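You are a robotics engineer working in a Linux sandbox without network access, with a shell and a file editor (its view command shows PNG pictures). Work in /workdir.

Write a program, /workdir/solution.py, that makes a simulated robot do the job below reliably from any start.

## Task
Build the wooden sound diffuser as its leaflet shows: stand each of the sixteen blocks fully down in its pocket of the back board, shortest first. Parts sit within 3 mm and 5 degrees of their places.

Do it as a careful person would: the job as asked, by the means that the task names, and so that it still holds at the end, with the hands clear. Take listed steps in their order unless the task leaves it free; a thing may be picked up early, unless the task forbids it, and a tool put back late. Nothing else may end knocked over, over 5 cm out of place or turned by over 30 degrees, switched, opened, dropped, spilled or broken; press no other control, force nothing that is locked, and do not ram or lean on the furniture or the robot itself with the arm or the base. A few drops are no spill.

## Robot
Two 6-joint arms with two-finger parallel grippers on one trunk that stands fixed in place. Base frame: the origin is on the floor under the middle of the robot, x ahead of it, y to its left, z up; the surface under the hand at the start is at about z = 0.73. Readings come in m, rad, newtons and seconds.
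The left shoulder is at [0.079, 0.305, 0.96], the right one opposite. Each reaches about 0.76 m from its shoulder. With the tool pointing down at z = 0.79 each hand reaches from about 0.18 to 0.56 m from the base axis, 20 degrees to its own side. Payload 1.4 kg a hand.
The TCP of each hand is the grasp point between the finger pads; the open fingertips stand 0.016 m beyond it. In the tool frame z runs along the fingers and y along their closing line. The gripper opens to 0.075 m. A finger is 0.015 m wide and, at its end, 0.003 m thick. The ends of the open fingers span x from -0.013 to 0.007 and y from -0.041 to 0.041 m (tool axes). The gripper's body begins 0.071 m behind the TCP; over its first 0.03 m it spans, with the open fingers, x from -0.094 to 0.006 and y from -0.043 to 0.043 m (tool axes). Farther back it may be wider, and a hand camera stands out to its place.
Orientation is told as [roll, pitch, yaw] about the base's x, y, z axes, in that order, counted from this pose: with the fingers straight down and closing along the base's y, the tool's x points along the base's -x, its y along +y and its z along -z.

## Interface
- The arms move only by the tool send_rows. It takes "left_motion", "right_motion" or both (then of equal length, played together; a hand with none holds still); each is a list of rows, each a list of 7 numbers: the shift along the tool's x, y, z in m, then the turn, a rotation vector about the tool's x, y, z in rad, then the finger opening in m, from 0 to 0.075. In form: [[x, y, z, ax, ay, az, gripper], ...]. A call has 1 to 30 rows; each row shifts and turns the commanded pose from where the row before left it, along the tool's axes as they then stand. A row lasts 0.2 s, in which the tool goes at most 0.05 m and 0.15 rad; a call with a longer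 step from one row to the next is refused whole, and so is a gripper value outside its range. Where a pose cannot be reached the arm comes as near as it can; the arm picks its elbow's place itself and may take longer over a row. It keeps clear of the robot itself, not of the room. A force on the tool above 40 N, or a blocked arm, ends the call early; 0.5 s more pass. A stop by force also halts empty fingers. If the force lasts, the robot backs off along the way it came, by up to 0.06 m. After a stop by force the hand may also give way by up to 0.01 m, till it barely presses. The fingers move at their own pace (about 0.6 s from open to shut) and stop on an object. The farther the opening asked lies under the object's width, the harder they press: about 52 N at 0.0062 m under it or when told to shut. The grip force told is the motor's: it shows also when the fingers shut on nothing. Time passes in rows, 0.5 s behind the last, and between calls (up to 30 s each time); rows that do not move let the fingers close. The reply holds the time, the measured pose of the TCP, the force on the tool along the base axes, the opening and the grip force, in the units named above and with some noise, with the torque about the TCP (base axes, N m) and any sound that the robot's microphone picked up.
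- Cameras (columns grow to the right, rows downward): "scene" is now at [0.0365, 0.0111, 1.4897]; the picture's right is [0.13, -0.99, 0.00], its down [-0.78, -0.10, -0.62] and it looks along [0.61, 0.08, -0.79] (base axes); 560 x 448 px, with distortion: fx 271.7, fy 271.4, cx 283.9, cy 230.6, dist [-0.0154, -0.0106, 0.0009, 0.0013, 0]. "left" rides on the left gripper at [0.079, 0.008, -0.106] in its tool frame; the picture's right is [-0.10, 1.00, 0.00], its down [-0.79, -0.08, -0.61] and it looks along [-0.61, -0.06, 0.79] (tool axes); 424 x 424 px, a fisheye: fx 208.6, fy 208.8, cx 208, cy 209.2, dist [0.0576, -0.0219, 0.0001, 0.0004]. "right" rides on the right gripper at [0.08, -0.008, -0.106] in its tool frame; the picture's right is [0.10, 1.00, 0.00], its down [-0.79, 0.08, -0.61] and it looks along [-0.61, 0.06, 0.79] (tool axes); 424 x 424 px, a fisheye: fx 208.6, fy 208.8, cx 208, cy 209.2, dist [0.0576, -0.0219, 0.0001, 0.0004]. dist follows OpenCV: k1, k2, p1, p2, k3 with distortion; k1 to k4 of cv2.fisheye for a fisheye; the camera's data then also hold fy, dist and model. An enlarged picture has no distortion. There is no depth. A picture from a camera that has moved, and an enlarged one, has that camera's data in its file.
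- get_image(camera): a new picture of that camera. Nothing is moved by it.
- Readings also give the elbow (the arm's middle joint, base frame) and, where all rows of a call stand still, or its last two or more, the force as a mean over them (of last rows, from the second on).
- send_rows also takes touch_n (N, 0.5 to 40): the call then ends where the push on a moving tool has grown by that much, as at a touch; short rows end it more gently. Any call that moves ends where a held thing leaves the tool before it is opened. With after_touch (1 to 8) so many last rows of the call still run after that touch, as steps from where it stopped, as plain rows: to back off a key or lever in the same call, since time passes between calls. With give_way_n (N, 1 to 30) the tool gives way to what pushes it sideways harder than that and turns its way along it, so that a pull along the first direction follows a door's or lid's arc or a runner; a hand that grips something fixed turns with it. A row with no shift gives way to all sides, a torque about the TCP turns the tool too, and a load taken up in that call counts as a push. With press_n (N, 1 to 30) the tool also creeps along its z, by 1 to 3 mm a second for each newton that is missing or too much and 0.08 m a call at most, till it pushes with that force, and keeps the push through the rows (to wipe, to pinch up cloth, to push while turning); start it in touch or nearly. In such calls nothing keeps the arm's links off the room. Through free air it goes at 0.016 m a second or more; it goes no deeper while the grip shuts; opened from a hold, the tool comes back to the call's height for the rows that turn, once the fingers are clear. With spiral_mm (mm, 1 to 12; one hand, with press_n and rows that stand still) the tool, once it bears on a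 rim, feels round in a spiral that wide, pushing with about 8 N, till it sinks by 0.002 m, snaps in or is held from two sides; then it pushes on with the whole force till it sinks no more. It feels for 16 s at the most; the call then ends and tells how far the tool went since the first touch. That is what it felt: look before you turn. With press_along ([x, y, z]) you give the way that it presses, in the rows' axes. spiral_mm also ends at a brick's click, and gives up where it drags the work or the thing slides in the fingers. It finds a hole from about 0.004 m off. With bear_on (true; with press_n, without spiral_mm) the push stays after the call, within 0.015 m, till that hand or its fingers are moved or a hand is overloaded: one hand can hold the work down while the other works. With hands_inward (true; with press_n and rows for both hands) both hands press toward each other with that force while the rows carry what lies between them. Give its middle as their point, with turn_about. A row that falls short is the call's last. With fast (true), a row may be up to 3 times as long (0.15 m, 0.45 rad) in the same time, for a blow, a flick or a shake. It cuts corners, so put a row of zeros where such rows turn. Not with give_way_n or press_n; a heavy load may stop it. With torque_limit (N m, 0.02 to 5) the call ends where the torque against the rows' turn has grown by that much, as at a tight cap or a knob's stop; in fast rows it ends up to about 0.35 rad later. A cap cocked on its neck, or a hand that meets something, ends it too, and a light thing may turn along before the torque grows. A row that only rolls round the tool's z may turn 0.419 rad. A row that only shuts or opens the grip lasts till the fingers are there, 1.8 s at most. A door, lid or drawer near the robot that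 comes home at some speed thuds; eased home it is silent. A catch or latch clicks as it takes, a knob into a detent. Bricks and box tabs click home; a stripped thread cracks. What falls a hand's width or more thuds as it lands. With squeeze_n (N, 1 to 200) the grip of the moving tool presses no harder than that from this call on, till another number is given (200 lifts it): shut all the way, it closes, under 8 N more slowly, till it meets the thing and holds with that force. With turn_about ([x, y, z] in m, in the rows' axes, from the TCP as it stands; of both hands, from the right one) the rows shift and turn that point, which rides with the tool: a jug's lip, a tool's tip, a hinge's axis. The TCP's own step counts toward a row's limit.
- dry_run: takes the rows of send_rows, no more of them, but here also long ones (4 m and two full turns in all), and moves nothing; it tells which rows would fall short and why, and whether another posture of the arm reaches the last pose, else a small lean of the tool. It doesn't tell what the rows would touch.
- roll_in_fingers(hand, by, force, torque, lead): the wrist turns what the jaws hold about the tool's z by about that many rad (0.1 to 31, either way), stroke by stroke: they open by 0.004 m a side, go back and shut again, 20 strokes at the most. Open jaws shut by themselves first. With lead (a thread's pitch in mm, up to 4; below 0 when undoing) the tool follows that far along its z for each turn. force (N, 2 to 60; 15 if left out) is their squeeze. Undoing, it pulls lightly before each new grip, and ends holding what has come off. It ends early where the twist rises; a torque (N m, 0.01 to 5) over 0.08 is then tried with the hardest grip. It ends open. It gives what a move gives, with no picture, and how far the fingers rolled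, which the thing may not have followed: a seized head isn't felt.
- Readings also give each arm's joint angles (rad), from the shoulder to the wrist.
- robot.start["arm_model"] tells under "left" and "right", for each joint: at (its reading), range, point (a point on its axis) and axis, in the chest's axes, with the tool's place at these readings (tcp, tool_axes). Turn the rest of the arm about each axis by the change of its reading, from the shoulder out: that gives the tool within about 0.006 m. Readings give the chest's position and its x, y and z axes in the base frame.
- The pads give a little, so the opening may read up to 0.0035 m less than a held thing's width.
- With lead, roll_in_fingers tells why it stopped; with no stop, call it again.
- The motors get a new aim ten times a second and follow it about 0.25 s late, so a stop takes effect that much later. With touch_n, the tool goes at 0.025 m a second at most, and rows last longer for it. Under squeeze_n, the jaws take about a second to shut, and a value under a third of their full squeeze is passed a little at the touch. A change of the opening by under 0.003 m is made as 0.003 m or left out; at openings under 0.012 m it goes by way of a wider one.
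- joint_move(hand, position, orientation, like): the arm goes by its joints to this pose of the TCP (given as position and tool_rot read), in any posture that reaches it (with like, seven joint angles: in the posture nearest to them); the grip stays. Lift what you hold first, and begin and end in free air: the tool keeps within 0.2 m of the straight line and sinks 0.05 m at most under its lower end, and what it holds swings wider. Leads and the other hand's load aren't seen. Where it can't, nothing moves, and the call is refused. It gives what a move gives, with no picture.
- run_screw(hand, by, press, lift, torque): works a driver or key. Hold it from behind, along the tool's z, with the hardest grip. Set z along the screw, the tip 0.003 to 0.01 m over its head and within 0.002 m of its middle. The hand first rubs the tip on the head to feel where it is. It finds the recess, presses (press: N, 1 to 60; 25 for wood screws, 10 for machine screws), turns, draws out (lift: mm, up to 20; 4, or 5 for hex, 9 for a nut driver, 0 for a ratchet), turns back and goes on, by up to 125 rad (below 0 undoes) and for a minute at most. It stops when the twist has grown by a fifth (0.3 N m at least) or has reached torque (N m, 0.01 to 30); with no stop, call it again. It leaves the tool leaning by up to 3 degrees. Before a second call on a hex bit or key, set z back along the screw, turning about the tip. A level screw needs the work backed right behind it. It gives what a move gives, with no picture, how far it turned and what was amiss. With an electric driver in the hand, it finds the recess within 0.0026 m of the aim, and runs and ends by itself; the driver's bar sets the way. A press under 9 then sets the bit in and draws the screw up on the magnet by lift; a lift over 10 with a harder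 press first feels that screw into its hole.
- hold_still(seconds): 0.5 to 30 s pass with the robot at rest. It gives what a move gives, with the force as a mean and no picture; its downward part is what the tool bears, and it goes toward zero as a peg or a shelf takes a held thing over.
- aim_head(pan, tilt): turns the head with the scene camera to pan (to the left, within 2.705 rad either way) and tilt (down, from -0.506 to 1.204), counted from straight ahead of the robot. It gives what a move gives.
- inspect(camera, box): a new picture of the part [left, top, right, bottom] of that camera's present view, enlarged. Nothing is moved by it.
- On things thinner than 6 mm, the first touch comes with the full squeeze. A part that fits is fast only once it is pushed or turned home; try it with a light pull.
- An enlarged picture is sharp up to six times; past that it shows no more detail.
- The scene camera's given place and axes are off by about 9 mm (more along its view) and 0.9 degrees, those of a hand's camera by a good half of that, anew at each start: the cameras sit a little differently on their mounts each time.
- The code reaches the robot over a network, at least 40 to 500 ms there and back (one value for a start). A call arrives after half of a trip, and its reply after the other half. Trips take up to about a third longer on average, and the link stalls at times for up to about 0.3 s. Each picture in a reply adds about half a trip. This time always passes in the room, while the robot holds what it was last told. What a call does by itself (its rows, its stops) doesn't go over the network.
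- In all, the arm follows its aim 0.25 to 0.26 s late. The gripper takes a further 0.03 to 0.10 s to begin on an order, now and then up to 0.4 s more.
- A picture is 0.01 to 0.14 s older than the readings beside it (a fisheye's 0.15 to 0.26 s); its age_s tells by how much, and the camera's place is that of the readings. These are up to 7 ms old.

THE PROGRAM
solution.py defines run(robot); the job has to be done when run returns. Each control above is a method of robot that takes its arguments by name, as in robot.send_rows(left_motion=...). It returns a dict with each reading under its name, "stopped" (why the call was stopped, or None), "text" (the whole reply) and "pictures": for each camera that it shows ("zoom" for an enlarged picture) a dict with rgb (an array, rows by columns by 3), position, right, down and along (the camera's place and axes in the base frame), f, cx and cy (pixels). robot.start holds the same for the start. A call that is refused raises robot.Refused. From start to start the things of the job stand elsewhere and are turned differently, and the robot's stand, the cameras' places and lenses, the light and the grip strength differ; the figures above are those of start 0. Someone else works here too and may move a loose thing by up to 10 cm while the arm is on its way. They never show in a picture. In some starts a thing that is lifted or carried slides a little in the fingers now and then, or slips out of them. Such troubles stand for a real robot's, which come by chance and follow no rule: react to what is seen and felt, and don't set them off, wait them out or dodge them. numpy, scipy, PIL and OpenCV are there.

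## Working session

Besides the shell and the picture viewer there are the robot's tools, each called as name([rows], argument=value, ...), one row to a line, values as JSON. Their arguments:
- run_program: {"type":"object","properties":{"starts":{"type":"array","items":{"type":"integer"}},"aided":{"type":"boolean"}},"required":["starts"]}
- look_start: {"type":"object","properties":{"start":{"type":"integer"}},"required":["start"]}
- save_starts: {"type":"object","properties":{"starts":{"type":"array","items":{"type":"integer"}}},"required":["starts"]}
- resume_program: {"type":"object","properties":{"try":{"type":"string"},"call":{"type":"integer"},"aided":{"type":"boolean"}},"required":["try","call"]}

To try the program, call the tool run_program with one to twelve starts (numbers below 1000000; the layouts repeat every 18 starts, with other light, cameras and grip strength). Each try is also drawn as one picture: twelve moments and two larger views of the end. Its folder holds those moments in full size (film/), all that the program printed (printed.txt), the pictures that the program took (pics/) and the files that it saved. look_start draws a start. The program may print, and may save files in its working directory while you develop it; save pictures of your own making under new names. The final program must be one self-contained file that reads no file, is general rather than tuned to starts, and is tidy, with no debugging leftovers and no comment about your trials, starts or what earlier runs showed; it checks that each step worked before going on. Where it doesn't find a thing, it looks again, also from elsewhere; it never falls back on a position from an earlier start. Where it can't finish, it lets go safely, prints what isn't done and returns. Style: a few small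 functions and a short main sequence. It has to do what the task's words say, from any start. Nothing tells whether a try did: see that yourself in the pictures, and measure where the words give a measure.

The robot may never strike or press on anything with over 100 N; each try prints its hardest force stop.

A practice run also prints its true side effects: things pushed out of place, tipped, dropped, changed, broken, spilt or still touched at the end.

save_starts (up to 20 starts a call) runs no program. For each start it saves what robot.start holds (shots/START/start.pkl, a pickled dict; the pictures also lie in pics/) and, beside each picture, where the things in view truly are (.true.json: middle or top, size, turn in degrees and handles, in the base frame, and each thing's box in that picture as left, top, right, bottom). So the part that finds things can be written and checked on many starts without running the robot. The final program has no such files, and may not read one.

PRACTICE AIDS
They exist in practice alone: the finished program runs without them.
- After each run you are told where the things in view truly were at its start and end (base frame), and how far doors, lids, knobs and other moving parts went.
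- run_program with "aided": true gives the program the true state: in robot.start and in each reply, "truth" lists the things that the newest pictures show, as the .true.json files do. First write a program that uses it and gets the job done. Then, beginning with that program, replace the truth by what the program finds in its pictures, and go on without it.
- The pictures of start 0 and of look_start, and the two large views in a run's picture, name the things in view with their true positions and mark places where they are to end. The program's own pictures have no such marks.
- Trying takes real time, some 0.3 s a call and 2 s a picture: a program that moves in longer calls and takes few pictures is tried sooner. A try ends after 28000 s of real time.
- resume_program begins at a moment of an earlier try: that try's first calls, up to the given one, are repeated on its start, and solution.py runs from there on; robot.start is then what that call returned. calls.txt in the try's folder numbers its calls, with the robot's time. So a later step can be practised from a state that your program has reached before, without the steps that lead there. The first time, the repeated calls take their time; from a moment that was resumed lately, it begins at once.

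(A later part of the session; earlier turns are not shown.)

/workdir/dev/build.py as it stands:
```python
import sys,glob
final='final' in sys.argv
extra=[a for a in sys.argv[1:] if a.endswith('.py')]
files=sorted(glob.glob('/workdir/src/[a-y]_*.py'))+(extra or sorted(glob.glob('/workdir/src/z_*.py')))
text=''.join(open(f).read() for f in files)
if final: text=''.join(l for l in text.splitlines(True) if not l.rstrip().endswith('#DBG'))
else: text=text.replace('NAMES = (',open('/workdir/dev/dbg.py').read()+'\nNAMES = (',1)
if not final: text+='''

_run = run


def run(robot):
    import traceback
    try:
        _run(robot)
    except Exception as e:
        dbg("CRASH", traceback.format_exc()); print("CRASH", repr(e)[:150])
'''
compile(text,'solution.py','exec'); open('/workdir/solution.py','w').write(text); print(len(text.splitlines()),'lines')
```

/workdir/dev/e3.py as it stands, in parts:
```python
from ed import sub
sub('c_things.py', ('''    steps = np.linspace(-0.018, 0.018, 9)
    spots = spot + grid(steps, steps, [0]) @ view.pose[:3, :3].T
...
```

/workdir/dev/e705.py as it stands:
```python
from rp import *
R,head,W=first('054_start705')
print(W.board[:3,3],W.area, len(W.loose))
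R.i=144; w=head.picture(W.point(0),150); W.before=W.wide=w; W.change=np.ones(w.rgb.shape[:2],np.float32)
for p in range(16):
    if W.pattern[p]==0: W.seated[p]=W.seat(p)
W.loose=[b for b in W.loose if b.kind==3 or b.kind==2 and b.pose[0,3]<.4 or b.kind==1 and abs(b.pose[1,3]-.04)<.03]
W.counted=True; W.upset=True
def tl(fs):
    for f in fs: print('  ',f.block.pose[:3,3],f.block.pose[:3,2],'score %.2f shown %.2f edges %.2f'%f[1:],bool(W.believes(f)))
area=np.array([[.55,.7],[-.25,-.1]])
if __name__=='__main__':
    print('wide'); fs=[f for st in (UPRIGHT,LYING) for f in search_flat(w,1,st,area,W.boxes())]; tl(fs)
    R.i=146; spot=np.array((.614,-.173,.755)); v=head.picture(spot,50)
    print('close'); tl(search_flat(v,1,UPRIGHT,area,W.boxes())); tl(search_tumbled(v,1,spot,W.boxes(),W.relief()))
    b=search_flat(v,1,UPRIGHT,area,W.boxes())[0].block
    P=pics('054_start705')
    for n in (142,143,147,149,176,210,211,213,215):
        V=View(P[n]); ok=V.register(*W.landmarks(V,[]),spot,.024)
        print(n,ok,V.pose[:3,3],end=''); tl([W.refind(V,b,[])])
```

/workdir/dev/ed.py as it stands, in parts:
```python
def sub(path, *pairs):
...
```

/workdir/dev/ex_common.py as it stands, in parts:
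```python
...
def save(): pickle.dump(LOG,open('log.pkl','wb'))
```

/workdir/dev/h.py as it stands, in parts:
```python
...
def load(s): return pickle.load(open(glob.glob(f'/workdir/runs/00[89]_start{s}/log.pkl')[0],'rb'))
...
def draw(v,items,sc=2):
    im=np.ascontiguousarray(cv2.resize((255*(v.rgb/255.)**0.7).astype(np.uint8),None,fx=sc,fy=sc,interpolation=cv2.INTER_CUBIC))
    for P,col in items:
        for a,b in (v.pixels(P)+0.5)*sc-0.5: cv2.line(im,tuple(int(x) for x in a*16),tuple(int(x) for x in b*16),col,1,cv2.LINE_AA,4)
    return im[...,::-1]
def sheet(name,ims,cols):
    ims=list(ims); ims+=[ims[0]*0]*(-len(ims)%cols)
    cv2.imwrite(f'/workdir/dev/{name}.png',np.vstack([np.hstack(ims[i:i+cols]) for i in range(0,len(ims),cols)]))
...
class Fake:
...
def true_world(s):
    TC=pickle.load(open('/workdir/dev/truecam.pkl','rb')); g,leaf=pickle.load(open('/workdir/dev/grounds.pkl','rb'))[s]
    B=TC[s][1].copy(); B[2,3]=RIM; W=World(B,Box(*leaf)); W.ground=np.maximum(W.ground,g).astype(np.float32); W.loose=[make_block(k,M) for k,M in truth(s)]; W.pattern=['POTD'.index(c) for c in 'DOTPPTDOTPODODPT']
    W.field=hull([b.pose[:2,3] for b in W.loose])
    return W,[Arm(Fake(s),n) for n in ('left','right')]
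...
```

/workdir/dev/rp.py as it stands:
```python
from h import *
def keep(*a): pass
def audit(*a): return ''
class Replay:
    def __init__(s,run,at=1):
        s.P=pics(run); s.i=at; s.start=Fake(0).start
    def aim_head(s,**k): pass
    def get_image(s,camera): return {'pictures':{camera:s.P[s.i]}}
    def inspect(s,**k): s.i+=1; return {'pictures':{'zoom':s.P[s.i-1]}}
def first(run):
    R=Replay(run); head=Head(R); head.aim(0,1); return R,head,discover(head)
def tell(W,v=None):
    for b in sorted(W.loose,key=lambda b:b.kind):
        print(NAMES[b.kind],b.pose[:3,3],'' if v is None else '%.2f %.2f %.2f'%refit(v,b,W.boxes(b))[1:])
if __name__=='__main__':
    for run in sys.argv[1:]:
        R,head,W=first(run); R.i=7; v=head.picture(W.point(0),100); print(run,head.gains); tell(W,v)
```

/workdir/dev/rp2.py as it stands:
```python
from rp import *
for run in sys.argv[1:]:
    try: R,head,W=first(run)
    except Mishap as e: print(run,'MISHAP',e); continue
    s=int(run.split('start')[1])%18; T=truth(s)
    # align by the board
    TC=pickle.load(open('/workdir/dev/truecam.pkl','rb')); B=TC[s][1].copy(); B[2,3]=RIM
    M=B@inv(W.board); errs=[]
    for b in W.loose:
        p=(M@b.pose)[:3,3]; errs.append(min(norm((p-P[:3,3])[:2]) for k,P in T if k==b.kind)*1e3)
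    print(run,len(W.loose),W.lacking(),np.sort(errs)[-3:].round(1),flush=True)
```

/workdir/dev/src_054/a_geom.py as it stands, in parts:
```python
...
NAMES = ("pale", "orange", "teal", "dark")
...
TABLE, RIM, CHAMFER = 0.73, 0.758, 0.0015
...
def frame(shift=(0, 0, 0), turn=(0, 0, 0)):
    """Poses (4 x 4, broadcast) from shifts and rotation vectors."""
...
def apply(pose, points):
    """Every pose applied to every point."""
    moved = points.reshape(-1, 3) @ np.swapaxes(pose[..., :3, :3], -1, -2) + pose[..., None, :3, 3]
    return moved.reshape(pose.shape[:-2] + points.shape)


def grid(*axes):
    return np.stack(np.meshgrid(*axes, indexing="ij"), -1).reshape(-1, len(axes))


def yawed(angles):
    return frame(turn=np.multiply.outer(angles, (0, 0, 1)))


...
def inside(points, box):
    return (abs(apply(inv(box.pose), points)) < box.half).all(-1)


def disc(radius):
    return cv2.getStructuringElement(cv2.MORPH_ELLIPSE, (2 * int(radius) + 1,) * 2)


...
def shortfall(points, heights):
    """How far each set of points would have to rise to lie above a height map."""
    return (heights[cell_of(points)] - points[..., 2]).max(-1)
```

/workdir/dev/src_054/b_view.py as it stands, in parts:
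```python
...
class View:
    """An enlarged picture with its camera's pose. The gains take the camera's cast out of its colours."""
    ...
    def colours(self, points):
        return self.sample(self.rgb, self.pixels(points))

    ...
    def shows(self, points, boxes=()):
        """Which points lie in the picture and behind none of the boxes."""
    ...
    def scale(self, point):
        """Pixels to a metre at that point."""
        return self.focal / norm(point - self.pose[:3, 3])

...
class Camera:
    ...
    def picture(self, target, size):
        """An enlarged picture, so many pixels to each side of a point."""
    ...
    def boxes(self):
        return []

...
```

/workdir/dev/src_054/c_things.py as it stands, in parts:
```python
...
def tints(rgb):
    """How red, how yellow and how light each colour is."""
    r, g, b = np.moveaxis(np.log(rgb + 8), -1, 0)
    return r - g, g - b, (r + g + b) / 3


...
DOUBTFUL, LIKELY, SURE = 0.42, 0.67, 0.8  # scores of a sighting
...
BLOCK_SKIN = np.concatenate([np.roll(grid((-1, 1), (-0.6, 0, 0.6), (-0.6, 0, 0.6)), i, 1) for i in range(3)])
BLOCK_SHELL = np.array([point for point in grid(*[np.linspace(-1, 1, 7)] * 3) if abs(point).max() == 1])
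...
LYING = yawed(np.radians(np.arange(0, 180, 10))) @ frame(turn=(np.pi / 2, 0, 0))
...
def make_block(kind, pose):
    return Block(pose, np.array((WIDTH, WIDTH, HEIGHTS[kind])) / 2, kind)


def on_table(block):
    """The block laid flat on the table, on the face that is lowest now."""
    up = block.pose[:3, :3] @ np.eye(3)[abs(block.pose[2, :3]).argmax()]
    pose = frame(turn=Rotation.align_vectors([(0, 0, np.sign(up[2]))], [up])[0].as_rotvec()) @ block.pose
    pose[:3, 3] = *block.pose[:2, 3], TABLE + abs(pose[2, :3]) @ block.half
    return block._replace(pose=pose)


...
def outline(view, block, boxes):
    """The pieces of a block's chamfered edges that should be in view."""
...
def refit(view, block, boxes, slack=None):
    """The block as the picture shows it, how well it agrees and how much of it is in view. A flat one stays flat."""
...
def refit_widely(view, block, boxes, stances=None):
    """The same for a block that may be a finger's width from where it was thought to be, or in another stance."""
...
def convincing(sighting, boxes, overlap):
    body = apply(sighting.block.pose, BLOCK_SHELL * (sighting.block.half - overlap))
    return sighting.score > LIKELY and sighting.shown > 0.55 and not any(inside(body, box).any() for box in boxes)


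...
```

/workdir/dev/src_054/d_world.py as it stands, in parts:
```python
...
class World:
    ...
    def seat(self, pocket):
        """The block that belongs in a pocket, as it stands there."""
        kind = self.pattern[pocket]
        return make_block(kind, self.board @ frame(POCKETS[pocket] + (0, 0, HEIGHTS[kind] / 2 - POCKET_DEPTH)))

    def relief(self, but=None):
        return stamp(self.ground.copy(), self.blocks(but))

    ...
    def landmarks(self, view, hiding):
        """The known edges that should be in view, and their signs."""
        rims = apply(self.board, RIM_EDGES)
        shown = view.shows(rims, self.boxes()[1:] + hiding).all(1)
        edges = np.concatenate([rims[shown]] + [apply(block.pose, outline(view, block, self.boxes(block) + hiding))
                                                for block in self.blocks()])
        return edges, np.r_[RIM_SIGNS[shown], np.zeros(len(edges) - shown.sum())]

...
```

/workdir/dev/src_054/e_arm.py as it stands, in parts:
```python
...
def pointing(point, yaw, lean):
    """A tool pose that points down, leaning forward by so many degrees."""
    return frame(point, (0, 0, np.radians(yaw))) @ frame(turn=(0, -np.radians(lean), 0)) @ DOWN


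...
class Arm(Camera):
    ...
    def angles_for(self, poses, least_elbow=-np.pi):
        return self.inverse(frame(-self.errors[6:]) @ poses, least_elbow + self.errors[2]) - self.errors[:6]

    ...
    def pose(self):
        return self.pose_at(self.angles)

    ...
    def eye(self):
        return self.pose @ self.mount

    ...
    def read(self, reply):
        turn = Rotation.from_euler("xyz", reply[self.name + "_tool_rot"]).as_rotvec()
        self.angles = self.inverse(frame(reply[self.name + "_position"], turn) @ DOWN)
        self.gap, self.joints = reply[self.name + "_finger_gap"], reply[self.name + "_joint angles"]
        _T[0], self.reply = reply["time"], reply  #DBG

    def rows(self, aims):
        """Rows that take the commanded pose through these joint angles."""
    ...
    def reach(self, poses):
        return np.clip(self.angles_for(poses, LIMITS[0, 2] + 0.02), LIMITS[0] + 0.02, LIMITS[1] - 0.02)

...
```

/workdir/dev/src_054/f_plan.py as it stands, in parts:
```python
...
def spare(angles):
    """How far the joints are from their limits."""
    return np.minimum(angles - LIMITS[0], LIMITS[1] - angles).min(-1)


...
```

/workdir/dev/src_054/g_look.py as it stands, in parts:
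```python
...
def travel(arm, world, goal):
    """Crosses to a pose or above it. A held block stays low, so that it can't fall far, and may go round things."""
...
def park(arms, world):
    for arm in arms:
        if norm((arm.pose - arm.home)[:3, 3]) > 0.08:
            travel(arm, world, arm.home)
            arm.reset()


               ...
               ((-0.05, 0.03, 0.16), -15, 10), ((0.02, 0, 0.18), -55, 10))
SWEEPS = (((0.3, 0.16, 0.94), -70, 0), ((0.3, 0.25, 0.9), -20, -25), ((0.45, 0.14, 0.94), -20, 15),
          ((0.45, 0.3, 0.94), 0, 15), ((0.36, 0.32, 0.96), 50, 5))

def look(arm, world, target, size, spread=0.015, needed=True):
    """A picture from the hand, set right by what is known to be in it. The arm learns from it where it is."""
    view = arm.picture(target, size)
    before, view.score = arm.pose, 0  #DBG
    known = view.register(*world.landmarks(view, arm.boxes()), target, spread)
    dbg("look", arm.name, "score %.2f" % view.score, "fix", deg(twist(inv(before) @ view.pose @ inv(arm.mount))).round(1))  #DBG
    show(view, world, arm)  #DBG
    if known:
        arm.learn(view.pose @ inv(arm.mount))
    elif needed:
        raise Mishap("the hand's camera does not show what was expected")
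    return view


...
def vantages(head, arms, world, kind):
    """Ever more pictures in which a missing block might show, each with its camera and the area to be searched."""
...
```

```bash
cd /workdir/dev && cat > e705b.py <<'E'
from e705 import *
for b in W.loose: print(NAMES[b.kind],b.pose[:3,3])
spot=np.array((.614,-.173,.755)); R.i=146; v=head.picture(spot,50)
d=min(W.loose,key=lambda b:norm(b.pose[:2,3]-(.553,-.166)))
off=d.pose[:3,3]-(.553,-.166,.775)
b=make_block(1,frame(spot+off,(0,0,np.radians(-36))))
ims=[]
for V in (w,v):
    tl([refit(V,b,W.boxes()),refit_widely(V,b,W.boxes())])
    top=apply(b.pose,grid((-.01,.01),(-.01,.01),[.025])); print(V.colours(top),np.array(tints(V.colours(top))),V.shows(top,W.boxes()))
    f=refit(V,b,W.boxes())
    ims.append(cv2.resize(draw(V,[(apply(f.block.pose,outline(V,f.block,W.boxes())),(0,0,255)),(W.landmarks(V,[])[0],(0,255,0))],2),(840,672)))
sheet('z',ims,2)
E
python e705b.py
```

```text
[0.471 0.002 0.758] [[ 0.195  0.757]
 [-0.401  0.387]] 16
dark [0.479 0.222 0.775]
teal [0.368 0.143 0.765]
dark [ 0.555 -0.167  0.775]
teal [ 0.345 -0.22   0.765]
dark [ 0.637 -0.034  0.775]
dark [0.618 0.225 0.775]
orange [0.63  0.041 0.755]
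   [ 0.616 -0.175  0.755] [-0. -0.  1.] score 0.80 shown 0.53 edges 0.80 False
   [ 0.616 -0.175  0.755] [0. 0. 1.] score 0.80 shown 0.53 edges 0.80 False
[[ 52.025  29.914  15.815]
 [162.318  90.008  37.57 ]
 [171.946  99.048  39.922]
 [172.82  100.634  41.162]] [[0.459 0.553 0.519 0.51 ]
 [0.465 0.766 0.804 0.793]
 [3.633 4.514 4.579 4.594]] [False  True  True  True]
   [ 0.616 -0.175  0.755] [-0. -0.  1.] score 0.85 shown 0.53 edges 0.85 False
   [ 0.616 -0.175  0.755] [-0. -0.  1.] score 0.85 shown 0.53 edges 0.85 False
[[ 52.825  32.232  19.605]
 [161.142  88.419  36.318]
 [171.921  98.711  40.141]
 [171.005  98.1    39.789]] [[0.413 0.562 0.522 0.523]
 [0.377 0.777 0.796 0.798]
 [3.707 4.497 4.579 4.573]] [False  True  True  True]
```

View /workdir/dev/z.png

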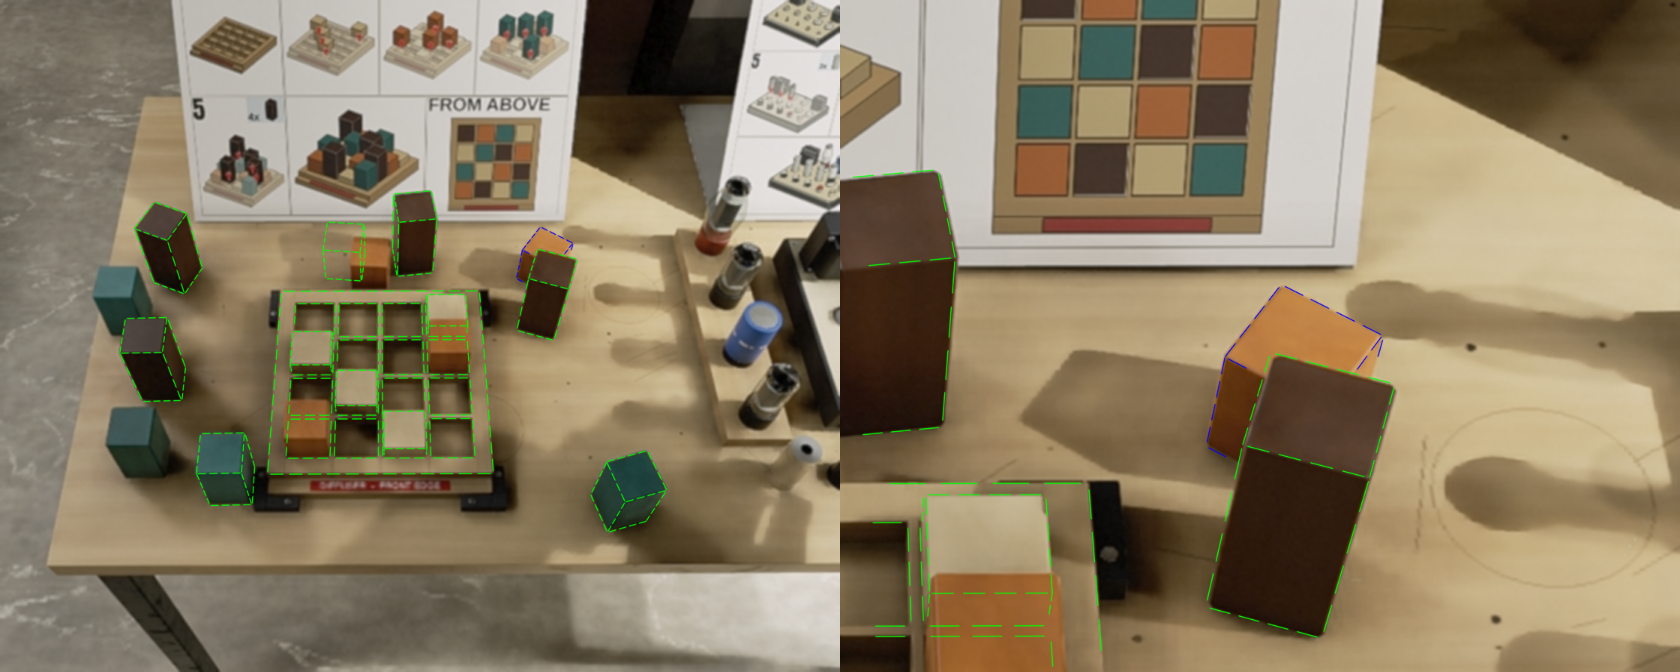

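```bash
cd /workdir/dev && grep -n "def shows" -A14 ../src/b_view.py; grep -n "def look_down" -A11 ../src/g_look.py; grep -n "def review" -A12 ../src/g_look.py; cat c1all; sed -n 1,40p c8.py; sed -n 1,30p ly.py; nproc
```

```text
37:    def shows(self, points, boxes=()):
38-        """Which points lie in the picture and behind none of the boxes."""
39-        pixels = self.pixels(points)
40-        shown = ((pixels > 3) & (pixels < np.array(self.rgb.shape[1::-1]) - 4)).all(-1)
41-        for box in boxes:
42-            back = inv(box.pose)
43-            eye = apply(back, self.pose[:3, 3])
44-            ray = apply(back, points) - eye + 1e-9
45-            one, other = (-box.half - eye) / ray, (box.half - eye) / ray
46-            enters, leaves = np.minimum(one, other).max(-1), np.maximum(one, other).min(-1)
47-            shown &= (enters > leaves) | (enters > 1) | (leaves < 0)
48-        return shown
49-
50-    def scale(self, point):
51-        """Pixels to a metre at that point."""
166:def look_down(arms, world, spot, yaw=-20):
167-    """Brings the nearer hand above a spot, looking past the robot's plate. Gives that arm and its picture."""
168-    arm = arms[int(spot[1] < world.board[1, 3])]
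169-    park([other for other in arms if other is not arm], world)
170-    lean = np.interp(spot[0], (0.21, 0.25, 0.45, 0.62), (-25, 10, 10, 45))
171-    aim = pointing((max(spot[0], 0.21) + 0.045, spot[1], RIM), yaw * arm.side, lean)
172-    travel(arm, world, aim @ frame((0, 0, -0.14)))
173-    return arm, look(arm, world, spot, 110, needed=False)
174-
175-
176-def vantages(head, arms, world, kind):
177-    """Ever more pictures in which a missing block might show, each with its camera and the area to be searched."""
225:def review(head, arms, world):
226-    """Checks the seated blocks. A hand's camera decides on those that are unconfirmed or that the head's doubts."""
227-    view = head.picture(world.point(BOARD_LOOK[0]), BOARD_LOOK[1])
228-    for pocket, block in list(world.seated.items()):
229-        if pocket not in world.trusted or world.verdict(view, pocket, []) < 0 and world.changed(block):
230-            arm, close = look_down(arms, world, block.pose[:3, 3])
231-            if world.verdict(close, pocket, arm.boxes()) < 0:
232-                del world.seated[pocket]
233-            dbg("DOUBTED", pocket, pocket in world.seated, _LAST["review"][-2:])  #DBG
234-    world.trusted = set(world.seated)
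235-    park(arms, world)
236-
237-
#!/bin/bash
export OMP_NUM_THREADS=1
timeout 560 python ${1:-c1.py} 0 1 2 3 4 5 6 7 8 > o1.txt 2>&1 & timeout 560 python ${1:-c1.py} 9 10 11 12 13 14 15 16 17 > o2.txt 2>&1; wait; cat o1.txt o2.txt
from h import *
# offline: travel feasibility for every planned move and sweep
class Sim(Arm):
    def reset(s): pass
    def follow(s,corners,speed,rest=2): s.log.append(np.array(corners)); s.angles=np.array(corners)[-1]
import h
def _d(*a):
    if any(isinstance(x,str) and x.startswith('OUT') for x in a): print('   ',*a)

for s in map(int,sys.argv[1:]):
    W,_=true_world(s); arms=[Sim(Fake(s),n) for n in ('left','right')]; out=[]; rel=0
    for a in arms: a.log=[]; a.angles=a.reach(a.home)
    if 0:
        for ((x,y,z),yaw,lean),a in itertools.product(SWEEPS,arms):
            g=pointing((x,y*a.side+W.board[1,3],z),yaw*a.side,lean); travel(a,W,g); print(a.name,x,y,deg(twist(inv(g)@a.pose)).round(0),round(spare(a.angles),2))
        park(arms,W)
    for a in arms:
        for spot,yaw,lean in BOARD_VIEWS:
            g=pointing(W.point(np.multiply(spot,(1,a.side,1))),yaw*a.side,lean); travel(a,W,g); e=norm((g-a.pose)[:3,3])
            if e>.02 and spot[2]<.175: out.append('cal%s%d:%d'%(a.name[0],yaw,e*1e3))
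        park(arms,W)
    t0=time.time()
    while W.loose:
        m=next_move(arms,W,rel<4); a=m.arm; a.opening=a.gap=.056
        try:
            travel(a,W,backed(m.block.pose@m.grasp,.05)); z1=a.pose[2,3]; l1=lean_of(a.pose)-lean_of(m.block.pose@m.grasp)
            W.forget(m.block); a.held=m.block._replace(pose=inv(m.grasp)); a.angles=a.reach(backed(m.block.pose@m.grasp,.03)); a.opening=0; a.gap=.039
            travel(a,W,raised(m.goal@m.grasp,.0345 if m.pocket is not None else .02)); foot=(a.pose_at(a.log[-1])@a.held.pose)[:,2,3]-HEIGHTS[m.block.kind]/2
            e=norm((a.pose@a.held.pose-m.goal)[:2,3])
            out.append('!%.0f'%(e*1e3) if e>.001 else '.')
            a.held=None; a.angles=a.reach(backed(m.goal@m.grasp,.04)); a.opening=a.gap=.056
            if m.pocket is None: rel+=1; W.loose.append(m.block._replace(pose=m.goal))
            else: rel=0; W.seated[m.pocket]=W.seat(m.pocket)
            park(arms,W)
        except Mishap as e: out.append('MISHAP %s'%e); print(a.name,bool(a.held),a.angles,a.pose[:3,3],a.reach(m.block.pose@m.grasp),a.reach(m.goal@m.grasp),m.block.pose[:3,3],m.goal[:3,3]); break
    print(s,' '.join(out),'%.0fs'%(time.time()-t0),flush=True)
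from h import *
import os
if os.environ.get('OLD'): exec(open('src_046/f_plan.py').read())
res=[]
for s in map(int,sys.argv[1:]):
    out=[]
    for kind in (0,1,2,3):
      for rep in range(2):
        rng=np.random.default_rng(s*100+kind*10+rep); W,arms=true_world(s)
        keepn=1; due=[b for b in W.loose if b.kind==kind]; b=due[rng.integers(4)]
        W.loose=[o for o in W.loose if o.kind>kind]
        for p in range(16):
            if W.pattern[p]<kind: W.seated[p]=W.seat(p)
        for p in list(rng.permutation(W.vacant(kind)))[:3]: W.seated[int(p)]=W.seat(int(p))
        rel=W.relief()
        while 1:
            c=on_table(b._replace(pose=frame((*(b.pose[:2,3]+rng.normal(0,.05,2)),0))@yawed(rng.uniform(0,6.3))@LYING[0]))
            if shortfall(apply(c.pose,BLOCK_SHELL*(c.half+(.003,0,.003))),rel)<.001 and c.pose[0,3]>.19 and cv2.dilate(W.field,disc(10))[cell_of(c.pose[:3,3])]: break
        W.loose.append(c); n=0; t=time.time(); tag=''
        while n<9:
            m=next_move(arms,W,n<5); n+=1
            if m is None:
                n=-1; o=[x for x in W.loose if x.kind==kind][0]; w=in_the_way(arms,W,o); ax=o.pose[:2,2]
                print('   NONE',s,NAMES[kind],repr(tag),o.pose[:2,3],'rel',(o.pose-W.board)[:2,3],'axis %.0f'%(np.degrees(np.arctan2(ax[1],ax[0]))%180),'way %.1f'%w[0],[(NAMES[x.kind],(x.pose-o.pose)[:2,3].round(2).tolist(),len(set_aside(arms,W,x))) for x in w[1]]); break
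            if m.pocket is not None: break
            tag+='t' if not is_flat(m.block._replace(pose=m.goal)) else 'o' if m.block.kind!=kind else 'u' if abs(m.goal[2,2])>.9 else 'l'
            W=imagined(W,m)
        out.append('NONE' if n<0 else 'LOOP' if n>8 else tag or '.'); res.append((n,time.time()-t))
    print(s,' '.join(out),flush=True)
r=np.array(res); print('bad',((r[:,0]<0)|(r[:,0]>8)).sum(),'of',len(r),'moves %.2f'%r[(r[:,0]>0)&(r[:,0]<9),0].mean(),'max s %.0f'%r[:,1].max())
2
```

```bash
cd /workdir/dev && python - <<'E'
from ed import sub
sub('b_view.py',(('        shown = ((pixels > 3)','    def scale('),
'''        framed = ((pixels > 3) & (pixels < np.array(self.rgb.shape[1::-1]) - 4)).all(-1)
        return framed & in_sight(self.pose[:3, 3], points, boxes)

'''))
sub('a_geom.py',('def disc(radius):','''def in_sight(eye, points, boxes):
    """Which points lie behind none of the boxes."""
    free = np.ones(points.shape[:-1], bool)
    for box in boxes:
        back = inv(box.pose)
        start = apply(back, eye)
        ray = apply(back, points) - start + 1e-9
        one, other = (-box.half - start) / ray, (box.half - start) / ray
        enters, leaves = np.minimum(one, other).max(-1), np.maximum(one, other).min(-1)
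        free &= (enters > leaves) | (enters > 1) | (leaves < 0)
    return free


def disc(radius):'''))
sub('c_things.py',('''    return sighting.score > LIKELY and sighting.shown > 0.55 and not any(inside(body, box).any() for box in boxes)
''','''    plain = sighting.score > LIKELY and sighting.shown > 0.55 or sighting.score > SURE and sighting.shown > 0.4
    return plain and not any(inside(body, box).any() for box in boxes)
'''))
sub('g_look.py',(('def look_down(','def vantages('),'''def outlook(arm, world, spot, yaw):
    """A tool pose above a spot that looks past the robot's plate, swung round the spot where blocks would hide it."""
    lean = np.interp(spot[0], (0.21, 0.25, 0.45, 0.62), (-25, 10, 10, 45))
    aim = pointing((max(spot[0], 0.21) + 0.045, spot[1], RIM), yaw * arm.side, lean)
    poses = frame(spot) @ yawed(SWINGS) @ frame(-spot) @ aim @ frame((0, 0, -0.14))
    able = (spare(arm.angles_for(poses)) > 0.04) | (SWINGS == 0)
    boxes = [box for box in world.boxes() if not inside(spot, box)]
    shares = [in_sight(eye, spot + SURROUNDINGS, boxes).mean() for eye in (poses @ arm.mount)[:, :3, 3]]
    return poses[np.argmax(np.minimum(shares, 0.9) - 0.2 * abs(SWINGS) + able)]


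def look_down(arms, world, spot, yaw=-20):
    """Brings the nearer hand above a spot. Gives that arm and its picture."""
    arm = arms[int(spot[1] < world.board[1, 3])]
    park([other for other in arms if other is not arm], world)
    travel(arm, world, outlook(arm, world, spot, yaw))
    return arm, look(arm, world, spot, 110, needed=False)


'''),
('''

def look(arm, world''','''
SWINGS, SURROUNDINGS = np.radians(np.arange(-75, 76, 15)), grid((-0.018, 0, 0.018), (-0.018, 0, 0.018), (0, 0.015))


def look(arm, world'''),
('''look_down(arms, world, block.pose[:3, 3])
            if world.verdict''','''look_down(arms, world, apply(block.pose, block.half * (0, 0, 0.9)))
            if world.verdict'''))
E
python - <<'E'
s=open('/workdir/src/g_look.py').read(); i=s.index('SWEEPS ='); print(s[i-200:i+500])
E
cd /workdir/dev; python e705.py; cat > vis.py <<'E'
from h import *
import os
class Sim(Arm):
    def reset(s): pass
    def follow(s,corners,speed,rest=2): s.angles=np.array(corners)[-1]
def shown(eye,b,boxes):
    v=View.__new__(View); v.pose=frame(eye); v.shows=lambda p,bx=():in_sight(eye,p,bx)
    top=apply(b.pose,BLOCK_SKIN[np.trunc(BLOCK_SKIN)@b.pose[2,:3]>.57]*b.half)
    return min(len(outline(v,b,boxes))/32,in_sight(eye,top,boxes).mean())
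ALL=SWINGS.copy(); rows=[]; fails=0
for s in map(int,sys.argv[1:]):
    W,_=true_world(s); arms=[Sim(Fake(s),n) for n in ('left','right')]; rng=np.random.default_rng(s); L=list(W.loose)
    for rep in range(40):
        kind=rep%4; b=[x for x in L if x.kind==kind][rng.integers(4)]
        W.loose=[o for o in L if o.kind>=kind and o is not b]; W.seated={p:W.seat(p) for p in range(16) if W.pattern[p]<kind}
        rel=W.relief()
        while 1:
            c=on_table(b._replace(pose=frame((*(b.pose[:2,3]+rng.normal(0,.04,2)),0))@yawed(rng.uniform(0,6.3))@(LYING[0] if rep%8>3 else np.eye(4))))
            if shortfall(apply(c.pose,BLOCK_SHELL*(c.half+.002*(abs(c.pose[2,:3])<.5))),rel)<.001 and c.pose[0,3]>.19: break
        spot=c.pose[:3,3]; arm=arms[int(spot[1]<W.board[1,3])]; row=[shown(np.array((.04,0,1.47)),c,W.boxes())]
        for sw in (np.zeros(1),ALL):
            SWINGS=sw
            for yaw in (-20,25):
                g=outlook(arm,W,spot,yaw); arm.angles=arm.reach(arm.home)
                try: travel(arm,W,g); row.append(shown(arm.eye[:3,3],c,W.boxes()+arm.boxes()))
                except Mishap: row.append(-1)
        rows.append(row+[*spot[:2],kind])
r=np.array(rows); np.save('vis%s.npy'%sys.argv[1],r)
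E
./c1all vis.py; python - <<'E'
import numpy as np
np.set_printoptions(precision=2,suppress=True,linewidth=200)
r=np.r_[np.load('/workdir/dev/vis0.npy'),np.load('/workdir/dev/vis9.npy')]
print(len(r),'hidden<=.55',(r[:,:5]<=.55).sum(0),'<=.4',(r[:,:5]<=.4).sum(0),'no way',(r[:,:5]<0).sum(0))
print('old unfindable',((r[:,0]<=.55)&(r[:,2]<=.55)).sum(),'new',((r[:,0]<=.4)&(r[:,4]<=.55)).sum())
print(r[r[:,4]<=.55])
E
```

```text
, -0.17, 0.015), 105))
BOARD_VIEWS = (((-0.08, 0.06, 0.14), -40, 8), ((0.02, 0, 0.17), -40, 15), ((0.02, 0, 0.19), -25, 20),
               ((-0.05, 0.03, 0.16), -15, 10), ((0.02, 0, 0.18), -55, 10))
SWEEPS = (((0.3, 0.16, 0.94), -70, 0), ((0.3, 0.25, 0.9), -20, -25), ((0.45, 0.14, 0.94), -20, 15),
          ((0.45, 0.3, 0.94), 0, 15), ((0.36, 0.32, 0.96), 50, 5))

SWINGS, SURROUNDINGS = np.radians(np.arange(-75, 76, 15)), grid((-0.018, 0, 0.018), (-0.018, 0, 0.018), (0, 0.015))


def look(arm, world, target, size, spread=0.015, needed=True):
    """A picture from the hand, set right by what is known to be in it. The arm learns from it where it is."""
    view = arm.picture(target, size)
   
[0.471 0.002 0.758] [[ 0.195  0.757]
 [-0.401  0.387]] 16
wide
close
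   [ 0.616 -0.175  0.755] [-0. -0.  1.] score 0.85 shown 0.53 edges 0.85 True
   [ 0.636 -0.175  0.767] [-0.433  0.743  0.51 ] score 0.34 shown 0.88 edges 0.52 False
   [ 0.629 -0.161  0.767] [ 0.751 -0.002  0.66 ] score 0.33 shown 0.59 edges 0.50 False
   [ 0.624 -0.186  0.76 ] [0.176 0.066 0.982] score 0.31 shown 0.62 edges 0.48 False
   [ 0.628 -0.185  0.76 ] [-0.157  0.135  0.978] score 0.23 shown 0.72 edges 0.31 False
142 True [ 0.502 -0.202  0.926]   [ 0.623 -0.17   0.755] [-0.  0.  1.] score 0.88 shown 0.66 edges 0.88 True
143 True [ 0.505 -0.204  0.875]   [ 0.624 -0.17   0.755] [-0. -0.  1.] score 0.83 shown 0.47 edges 0.83 True
147 True [ 0.471 -0.254  0.885]   [ 0.615 -0.175  0.755] [-0. -0.  1.] score 0.80 shown 0.69 edges 0.80 True
149 True [ 0.455 -0.088  0.889]   [ 0.616 -0.174  0.755] [ 0. -0.  1.] score 0.81 shown 0.41 edges 0.81 True
176 True [ 0.451 -0.083  0.889]   [ 0.615 -0.175  0.755] [-0. -0.  1.] score 0.81 shown 0.33 edges 0.81 False
210 True [ 0.478 -0.273  0.887]   [ 0.615 -0.174  0.755] [-0.  0.  1.] score 0.79 shown 0.78 edges 0.79 True
211 True [ 0.479 -0.275  0.89 ]   [ 0.615 -0.176  0.755] [-0.  0.  1.] score 0.73 shown 0.84 edges 0.73 True
213 True [ 0.451 -0.088  0.89 ]   [ 0.615 -0.175  0.755] [ 0. -0.  1.] score 0.81 shown 0.33 edges 0.81 False
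215 True [ 0.451 -0.087  0.889]   [ 0.614 -0.175  0.755] [ 0. -0.  1.] score 0.81 shown 0.33 edges 0.81 False
720 hidden<=.55 [19  3  8  3  8] <=.4 [0 0 0 0 0] no way [0 0 0 0 0]
old unfindable 0 new 0
[[ 0.81  0.91  0.53  0.91  0.53  0.58  0.18  1.  ]
 [ 1.    0.88  0.5   0.88  0.5   0.24  0.17  3.  ]
 [ 1.    0.88  0.5   0.88  0.5   0.23 -0.42  1.  ]
 [ 1.    0.5   0.5   0.5   0.5   0.23 -0.22  1.  ]
 [ 1.    0.88  0.5   0.88  0.5   0.23 -0.21  1.  ]
 [ 0.72  0.88  0.5   0.88  0.5   0.23  0.19  0.  ]
 [ 1.    0.88  0.5   0.88  0.5   0.24  0.22  3.  ]
 [ 0.88  0.88  0.5   0.88  0.5   0.22 -0.28  1.  ]]
```

```bash
cd /workdir/dev && python - <<'E'
from ed import sub
sub('g_look.py',('50, 5))\n\nSWINGS','50, 5))\nSWINGS'))
E
sed -i 's/^import os/import os,h/; s/SWINGS=sw/h.SWINGS=sw/; s/range(40)/range(120)/' vis.py; ./c1all vis.py; python - <<'E'
import numpy as np
np.set_printoptions(precision=2,suppress=True,linewidth=200)
r=np.r_[np.load('/workdir/dev/vis0.npy'),np.load('/workdir/dev/vis9.npy')]
print(len(r),'hidden<=.55',(r[:,:5]<=.55).sum(0),'<=.4',(r[:,:5]<=.4).sum(0),'no way',(r[:,:5]<0).sum(0))
print('old unfindable',((r[:,0]<=.55)&(r[:,2]<=.55)).sum(),'new',((r[:,0]<=.4)&(r[:,4]<=.55)).sum())
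print('worse',((r[:,4]<r[:,2]-.1)).sum(),((r[:,3]<r[:,1]-.1)).sum())
print(r[r[:,4]<=.55])
E
```

```text
2160 hidden<=.55 [35 25 47  8 23] <=.4 [ 0  6 10  0  0] no way [0 0 0 0 0]
old unfindable 6 new 0
worse 0 0
[[ 0.81  0.91  0.53  0.91  0.53  0.58  0.18  1.  ]
 [ 1.    0.88  0.5   0.88  0.5   0.23  0.15  0.  ]
 [ 1.    0.88  0.5   0.88  0.5   0.23 -0.19  1.  ]
 [ 1.    0.88  0.5   0.88  0.5   0.24  0.17  3.  ]
 [ 1.    0.88  0.5   0.88  0.5   0.23 -0.42  1.  ]
 [ 1.    0.88  0.5   0.88  0.5   0.23 -0.28  1.  ]
 [ 0.88  0.88  0.5   0.88  0.5   0.22 -0.3   3.  ]
 [ 1.    0.88  0.5   0.88  0.5   0.23 -0.33  3.  ]
 [ 0.62  0.84  0.5   0.84  0.5   0.58 -0.1   3.  ]
 [ 1.    0.5   0.5   0.5   0.5   0.23 -0.22  1.  ]
 [ 1.    0.88  0.5   0.88  0.5   0.23 -0.21  1.  ]
 [ 0.81  0.88  0.28  0.88  0.44  0.56 -0.04  3.  ]
 [ 1.    0.88  0.5   0.88  0.5   0.23 -0.3   2.  ]
 [ 0.72  0.88  0.5   0.88  0.5   0.23  0.19  0.  ]
 [ 0.94  0.88  0.5   0.88  0.5   0.23  0.18  3.  ]
 [ 0.88  0.88  0.5   0.88  0.5   0.23  0.11  3.  ]
 [ 0.94  0.88  0.5   0.88  0.5   0.24  0.16  3.  ]
 [ 0.47  0.88  0.5   0.88  0.53  0.56 -0.22  2.  ]
 [ 1.    0.88  0.5   0.88  0.5   0.23 -0.3   0.  ]
 [ 1.    0.5   0.5   0.5   0.5   0.23  0.21  0.  ]
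 [ 1.    0.88  0.5   0.88  0.5   0.24  0.22  3.  ]
 [ 0.88  0.88  0.5   0.88  0.5   0.22 -0.28  1.  ]
 [ 1.    0.5   0.5   0.5   0.5   0.23 -0.39  1.  ]]
```

```bash
cd /workdir/dev && python - <<'E'
from ed import sub
sub('g_look.py',('    lean = np.interp(spot[0], (0.21, 0.25, 0.45, 0.62), (-25, 10, 10, 45))\n','    lean = np.interp(spot[0], (0.45, 0.62), (10, 45)) if spot[0] > 0.24 else -25\n'))
E
./c1all vis.py; python - <<'E'
import numpy as np
np.set_printoptions(precision=2,suppress=True,linewidth=200)
r=np.r_[np.load('/workdir/dev/vis0.npy'),np.load('/workdir/dev/vis9.npy')]
print(len(r),'hidden<=.55',(r[:,:5]<=.55).sum(0),'<=.4',(r[:,:5]<=.4).sum(0),'no way',(r[:,:5]<0).sum(0))
print(r[(r[:,3:5]<=.55).any(1)])
E
```

```text
2160 hidden<=.55 [35 21 28  4  4] <=.4 [ 0  6 10  0  0] no way [0 0 0 0 0]
[[ 0.81  0.91  0.53  0.91  0.53  0.58  0.18  1.  ]
 [ 0.81  0.41  0.97  0.53  0.97  0.66  0.18  2.  ]
 [ 1.    0.44  1.    0.44  1.    0.57  0.18  2.  ]
 [ 0.56  0.33  0.5   0.53  0.88  0.61 -0.16  1.  ]
 [ 0.62  0.84  0.5   0.84  0.5   0.58 -0.1   3.  ]
 [ 0.81  0.88  0.28  0.88  0.44  0.56 -0.04  3.  ]
 [ 0.47  0.88  0.5   0.88  0.53  0.56 -0.22  2.  ]
 [ 0.88  0.47  1.    0.47  1.    0.51  0.18  1.  ]]
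```

```bash
cd /workdir/dev && export OMP_NUM_THREADS=1; A=$(cd ../runs; echo 054_start* 049_start*); B=$(cd ../runs; echo 046_start*); (timeout 560 python rp2.py $A > o1.txt 2>&1 &  timeout 560 python rp2.py $B > o2.txt 2>&1; wait); cat o1.txt o2.txt | awk '{print}' | cut -c1-90
```

```text
054_start696 16 {} [3.4 3.8 4. ]
054_start697 16 {} [3.6 3.6 3.9]
054_start698 16 {} [3.3 3.4 3.5]
054_start699 15 {1: 1} [3.  3.2 3.7]
054_start700 15 {0: 1} [4.4 4.7 5.2]
054_start701 16 {} [2.9 3.  3.1]
054_start702 16 {} [3.4 3.6 4.2]
054_start703 16 {} [3.4 3.5 3.6]
054_start704 16 {} [3.6 3.7 4. ]
054_start705 16 {} [4.  4.2 4.4]
054_start706 14 {1: 2} [3.  3.1 3.4]
054_start707 16 {} [3.4 3.5 4. ]
049_start684 16 {} [3.5 3.6 4.4]
049_start685 16 {} [3.5 3.5 3.6]
049_start686 16 {} [3.5 3.5 3.6]
049_start687 16 {} [4.2 4.5 4.8]
049_start688 15 {1: 1} [2.9 3.  3.1]
049_start689 16 {} [3.6 3.8 4. ]
049_start690 16 {} [3.3 3.5 3.5]
049_start691 16 {} [3.8 4.  4.4]
049_start692 16 {} [4.  4.5 4.7]
049_start693 16 {} [3.6 3.7 4. ]
049_start694 16 {} [3.4 3.5 3.7]
049_start695 16 {} [3.9 4.  4.2]
046_start630 16 {} [3.3 3.4 4.1]
046_start631 16 {} [3.3 3.4 3.6]
046_start632 16 {} [3.5 3.6 3.7]
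046_start633 16 {} [4.  4.2 4.3]
046_start634 14 {1: 2} [3.1 3.2 3.3]
046_start635 16 {} [3.5 3.5 3.9]
046_start636 16 {} [3.3 3.5 3.6]
046_start637 16 {} [3.6 4.4 4.9]
046_start638 16 {} [3.9 4.3 4.4]
046_start643 16 {} [3.6 3.9 4. ]
046_start645 16 {} [2.9 3.1 3.7]
046_start647 15 {0: 1} [3.  3.  3.1]
```

```bash
cd /workdir && python dev/build.py && grep -n "SPILL = " solution.py
```

```text
1780 lines
16:VERBOSE, SPILL = False, 0.0
```

run_program(starts=[705,699,702])

```text
start 705: the program ran to its end; ended at 1019 s after 650 calls; force stops 0; side effects: none; picture: runs/055_start705/film.png
truly, at the start (base frame, m): pale diffuser block middle [0.314, -0.106, 0.745], turned -77.0 degrees; pale diffuser block middle [0.477, 0.15, 0.745], turned -114.0 degrees; pale diffuser block middle [0.387, 0.221, 0.745], turned -116.0 degrees; pale diffuser block middle [0.48, -0.207, 0.745], turned 136.0 degrees; orange diffuser block middle [0.541, 0.267, 0.755], turned 25.0 degrees; orange diffuser block middle [0.622, -0.17, 0.755], turned -32.0 degrees; orange diffuser block middle [0.619, -0.28, 0.755], turned -120.0 degrees; orange diffuser block middle [0.627, 0.041, 0.755], turned -95.0 degrees; teal diffuser block middle [0.544, 0.2, 0.765], turned -96.0 degrees; teal diffuser block middle [0.367, 0.143, 0.765], turned -180.0 degrees; teal diffuser block middle [0.345, -0.219, 0.765], turned -73.0 degrees; teal diffuser block middle [0.632, 0.101, 0.765], turned -1.0 degrees; dark diffuser block middle [0.553, -0.166, 0.775], turned -19.0 degrees; dark diffuser block middle [0.477, 0.222, 0.775], turned -90.0 degrees; dark diffuser block middle [0.615, 0.224, 0.775], turned 66.0 degrees; dark diffuser block middle [0.634, -0.034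, 0.775], turned -83.0 degrees
truly, at the end (base frame, m): pale diffuser block middle [0.403, -0.019, 0.76], turned -90.0 degrees; pale diffuser block middle [0.493, 0.07, 0.76], turned 0.0 degrees; pale diffuser block middle [0.448, 0.025, 0.76], turned -90.0 degrees; pale diffuser block middle [0.538, -0.065, 0.76], turned 90.0 degrees; orange diffuser block middle [0.403, 0.07, 0.77], turned -90.0 degrees; orange diffuser block middle [0.448, -0.02, 0.77], turned 0.0 degrees; orange diffuser block middle [0.493, -0.064, 0.77], turned -90.0 degrees; orange diffuser block middle [0.538, 0.025, 0.77], turned -90.0 degrees; teal diffuser block middle [0.493, 0.025, 0.78], turned -89.0 degrees; teal diffuser block middle [0.537, -0.02, 0.78], turned 90.0 degrees; teal diffuser block middle [0.403, -0.065, 0.78], turned -90.0 degrees; teal diffuser block middle [0.448, 0.07, 0.78], turned -1.0 degrees; dark diffuser block middle [0.448, -0.064, 0.79], turned 0.0 degrees; dark diffuser block middle [0.403, 0.025, 0.79], turned 180.0 degrees; dark diffuser block middle [0.537, 0.07, 0.79], turned 90.0 degrees; dark diffuser block middle [0.493, -0.019, 0.79], turned -91.0 degrees
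Trying anew: stopped in row 7 (right hand): the held thing left the tool; the commanded pose is now the measured one.
All sixteen blocks are in their pockets.

start 699: the program ran to its end; ended at 1541 s after 766 calls; force stops 0; side effects: none; picture: runs/055_start699/film.png
truly, at the start (base frame, m): pale diffuser block middle [0.352, -0.144, 0.745], turned -82.0 degrees; pale diffuser block middle [0.359, 0.25, 0.745], turned -34.0 degrees; pale diffuser block middle [0.284, 0.226, 0.745], turned 117.0 degrees; pale diffuser block middle [0.233, -0.171, 0.745], turned 3.0 degrees; orange diffuser block middle [0.49, 0.244, 0.755], turned 33.0 degrees; orange diffuser block middle [0.386, -0.233, 0.755], turned 136.0 degrees; orange diffuser block middle [0.189, -0.258, 0.755], turned -10.0 degrees; orange diffuser block middle [0.473, 0.004, 0.755], turned 140.0 degrees; teal diffuser block middle [0.412, 0.169, 0.765], turned -30.0 degrees; teal diffuser block middle [0.491, -0.108, 0.765], turned 155.0 degrees; teal diffuser block middle [0.29, -0.227, 0.765], turned 87.0 degrees; teal diffuser block middle [0.491, 0.125, 0.765], turned 155.0 degrees; dark diffuser block middle [0.479, -0.189, 0.775], turned 49.0 degrees; dark diffuser block middle [0.333, 0.156, 0.775], turned 133.0 degrees; dark diffuser block middle [0.197, 0.182, 0.775], turned -25.0 degrees; dark diffuser block middle [0.482, -0.277, 0.775], turned 142.0 degrees
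truly, at the end (base frame, m): pale diffuser block middle [0.388, -0.064, 0.76], turned 180.0 degrees; pale diffuser block middle [0.298, 0.025, 0.76], turned 0.0 degrees; pale diffuser block middle [0.253, -0.02, 0.76], turned 90.0 degrees; pale diffuser block middle [0.343, 0.07, 0.76], turned -1.0 degrees; orange diffuser block middle [0.342, -0.064, 0.77], turned 0.0 degrees; orange diffuser block middle [0.253, 0.071, 0.77], turned -90.0 degrees; orange diffuser block middle [0.298, -0.02, 0.77], turned 89.0 degrees; orange diffuser block middle [0.387, 0.025, 0.77], turned 180.0 degrees; teal diffuser block middle [0.298, 0.071, 0.78], turned 0.0 degrees; teal diffuser block middle [0.342, 0.026, 0.78], turned 0.0 degrees; teal diffuser block middle [0.388, -0.019, 0.78], turned 90.0 degrees; teal diffuser block middle [0.253, -0.064, 0.78], turned 89.0 degrees; dark diffuser block middle [0.298, -0.064, 0.79], turned 0.0 degrees; dark diffuser block middle [0.388, 0.07, 0.79], turned 180.0 degrees; dark diffuser block middle [0.342, -0.02, 0.79], turned 0.0 degrees; dark diffuser block middle [0.253, 0.025, 0.79], turned -90.0 degrees
Trying anew: there is no room for the hand.
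Trying anew: the block is no longer where it was.
Trying anew: stopped in row 13 (left hand): the held thing left the tool; the commanded pose is now the measured one.
Trying anew: stopped in row 13 (right hand): the held thing left the tool; the commanded pose is now the measured one.
Trying anew: the arm does not get where it was sent.
All sixteen blocks are in their pockets.

start 702: the program ran to its end; ended at 1130 s after 634 calls; force stops 0; side effects: none; picture: runs/055_start702/film.png
truly, at the start (base frame, m): pale diffuser block middle [0.551, -0.213, 0.745], turned 97.0 degrees; pale diffuser block middle [0.586, -0.146, 0.745], turned -133.0 degrees; pale diffuser block middle [0.306, 0.13, 0.745], turned -100.0 degrees; pale diffuser block middle [0.592, -0.324, 0.745], turned 144.0 degrees; orange diffuser block middle [0.592, 0.196, 0.755], turned 45.0 degrees; orange diffuser block middle [0.454, -0.336, 0.755], turned 69.0 degrees; orange diffuser block middle [0.293, -0.2, 0.755], turned 63.0 degrees; orange diffuser block middle [0.327, 0.224, 0.755], turned -81.0 degrees; teal diffuser block middle [0.488, 0.133, 0.765], turned -56.0 degrees; teal diffuser block middle [0.46, -0.266, 0.765], turned -25.0 degrees; teal diffuser block middle [0.319, -0.296, 0.765], turned 146.0 degrees; teal diffuser block middle [0.494, 0.214, 0.765], turned 100.0 degrees; dark diffuser block middle [0.376, -0.213, 0.775], turned -95.0 degrees; dark diffuser block middle [0.562, 0.122, 0.775], turned -144.0 degrees; dark diffuser block middle [0.378, 0.118, 0.775], turned 22.0 degrees; dark diffuser block middle [0.574, 0.005, 0.775], turned -111.0 degrees
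truly, at the end (base frame, m): pale diffuser block middle [0.353, -0.069, 0.76], turned -180.0 degrees; pale diffuser block middle [0.398, -0.025, 0.76], turned -180.0 degrees; pale diffuser block middle [0.443, 0.02, 0.76], turned -91.0 degrees; pale diffuser block middle [0.487, -0.114, 0.76], turned 90.0 degrees; orange diffuser block middle [0.398, -0.07, 0.77], turned -90.0 degrees; orange diffuser block middle [0.443, -0.114, 0.77], turned 1.0 degrees; orange diffuser block middle [0.488, -0.024, 0.77], turned 0.0 degrees; orange diffuser block middle [0.353, 0.02, 0.77], turned 0.0 degrees; teal diffuser block middle [0.398, 0.02, 0.78], turned -90.0 degrees; teal diffuser block middle [0.443, -0.024, 0.78], turned 0.0 degrees; teal diffuser block middle [0.488, -0.069, 0.78], turned 90.0 degrees; teal diffuser block middle [0.353, -0.114, 0.78], turned 90.0 degrees; dark diffuser block middle [0.398, -0.114, 0.79], turned -90.0 degrees; dark diffuser block middle [0.353, -0.025, 0.79], turned 180.0 degrees; dark diffuser block middle [0.443, -0.07, 0.79], turned 0.0 degrees; dark diffuser block middle [0.488, 0.02, 0.79], turned -90.0 degrees
Trying anew: the block is no longer where it was.
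Trying anew: stopped in row 7 (left hand): the held thing left the tool; the commanded pose is now the measured one.
All sixteen blocks are in their pockets.
```

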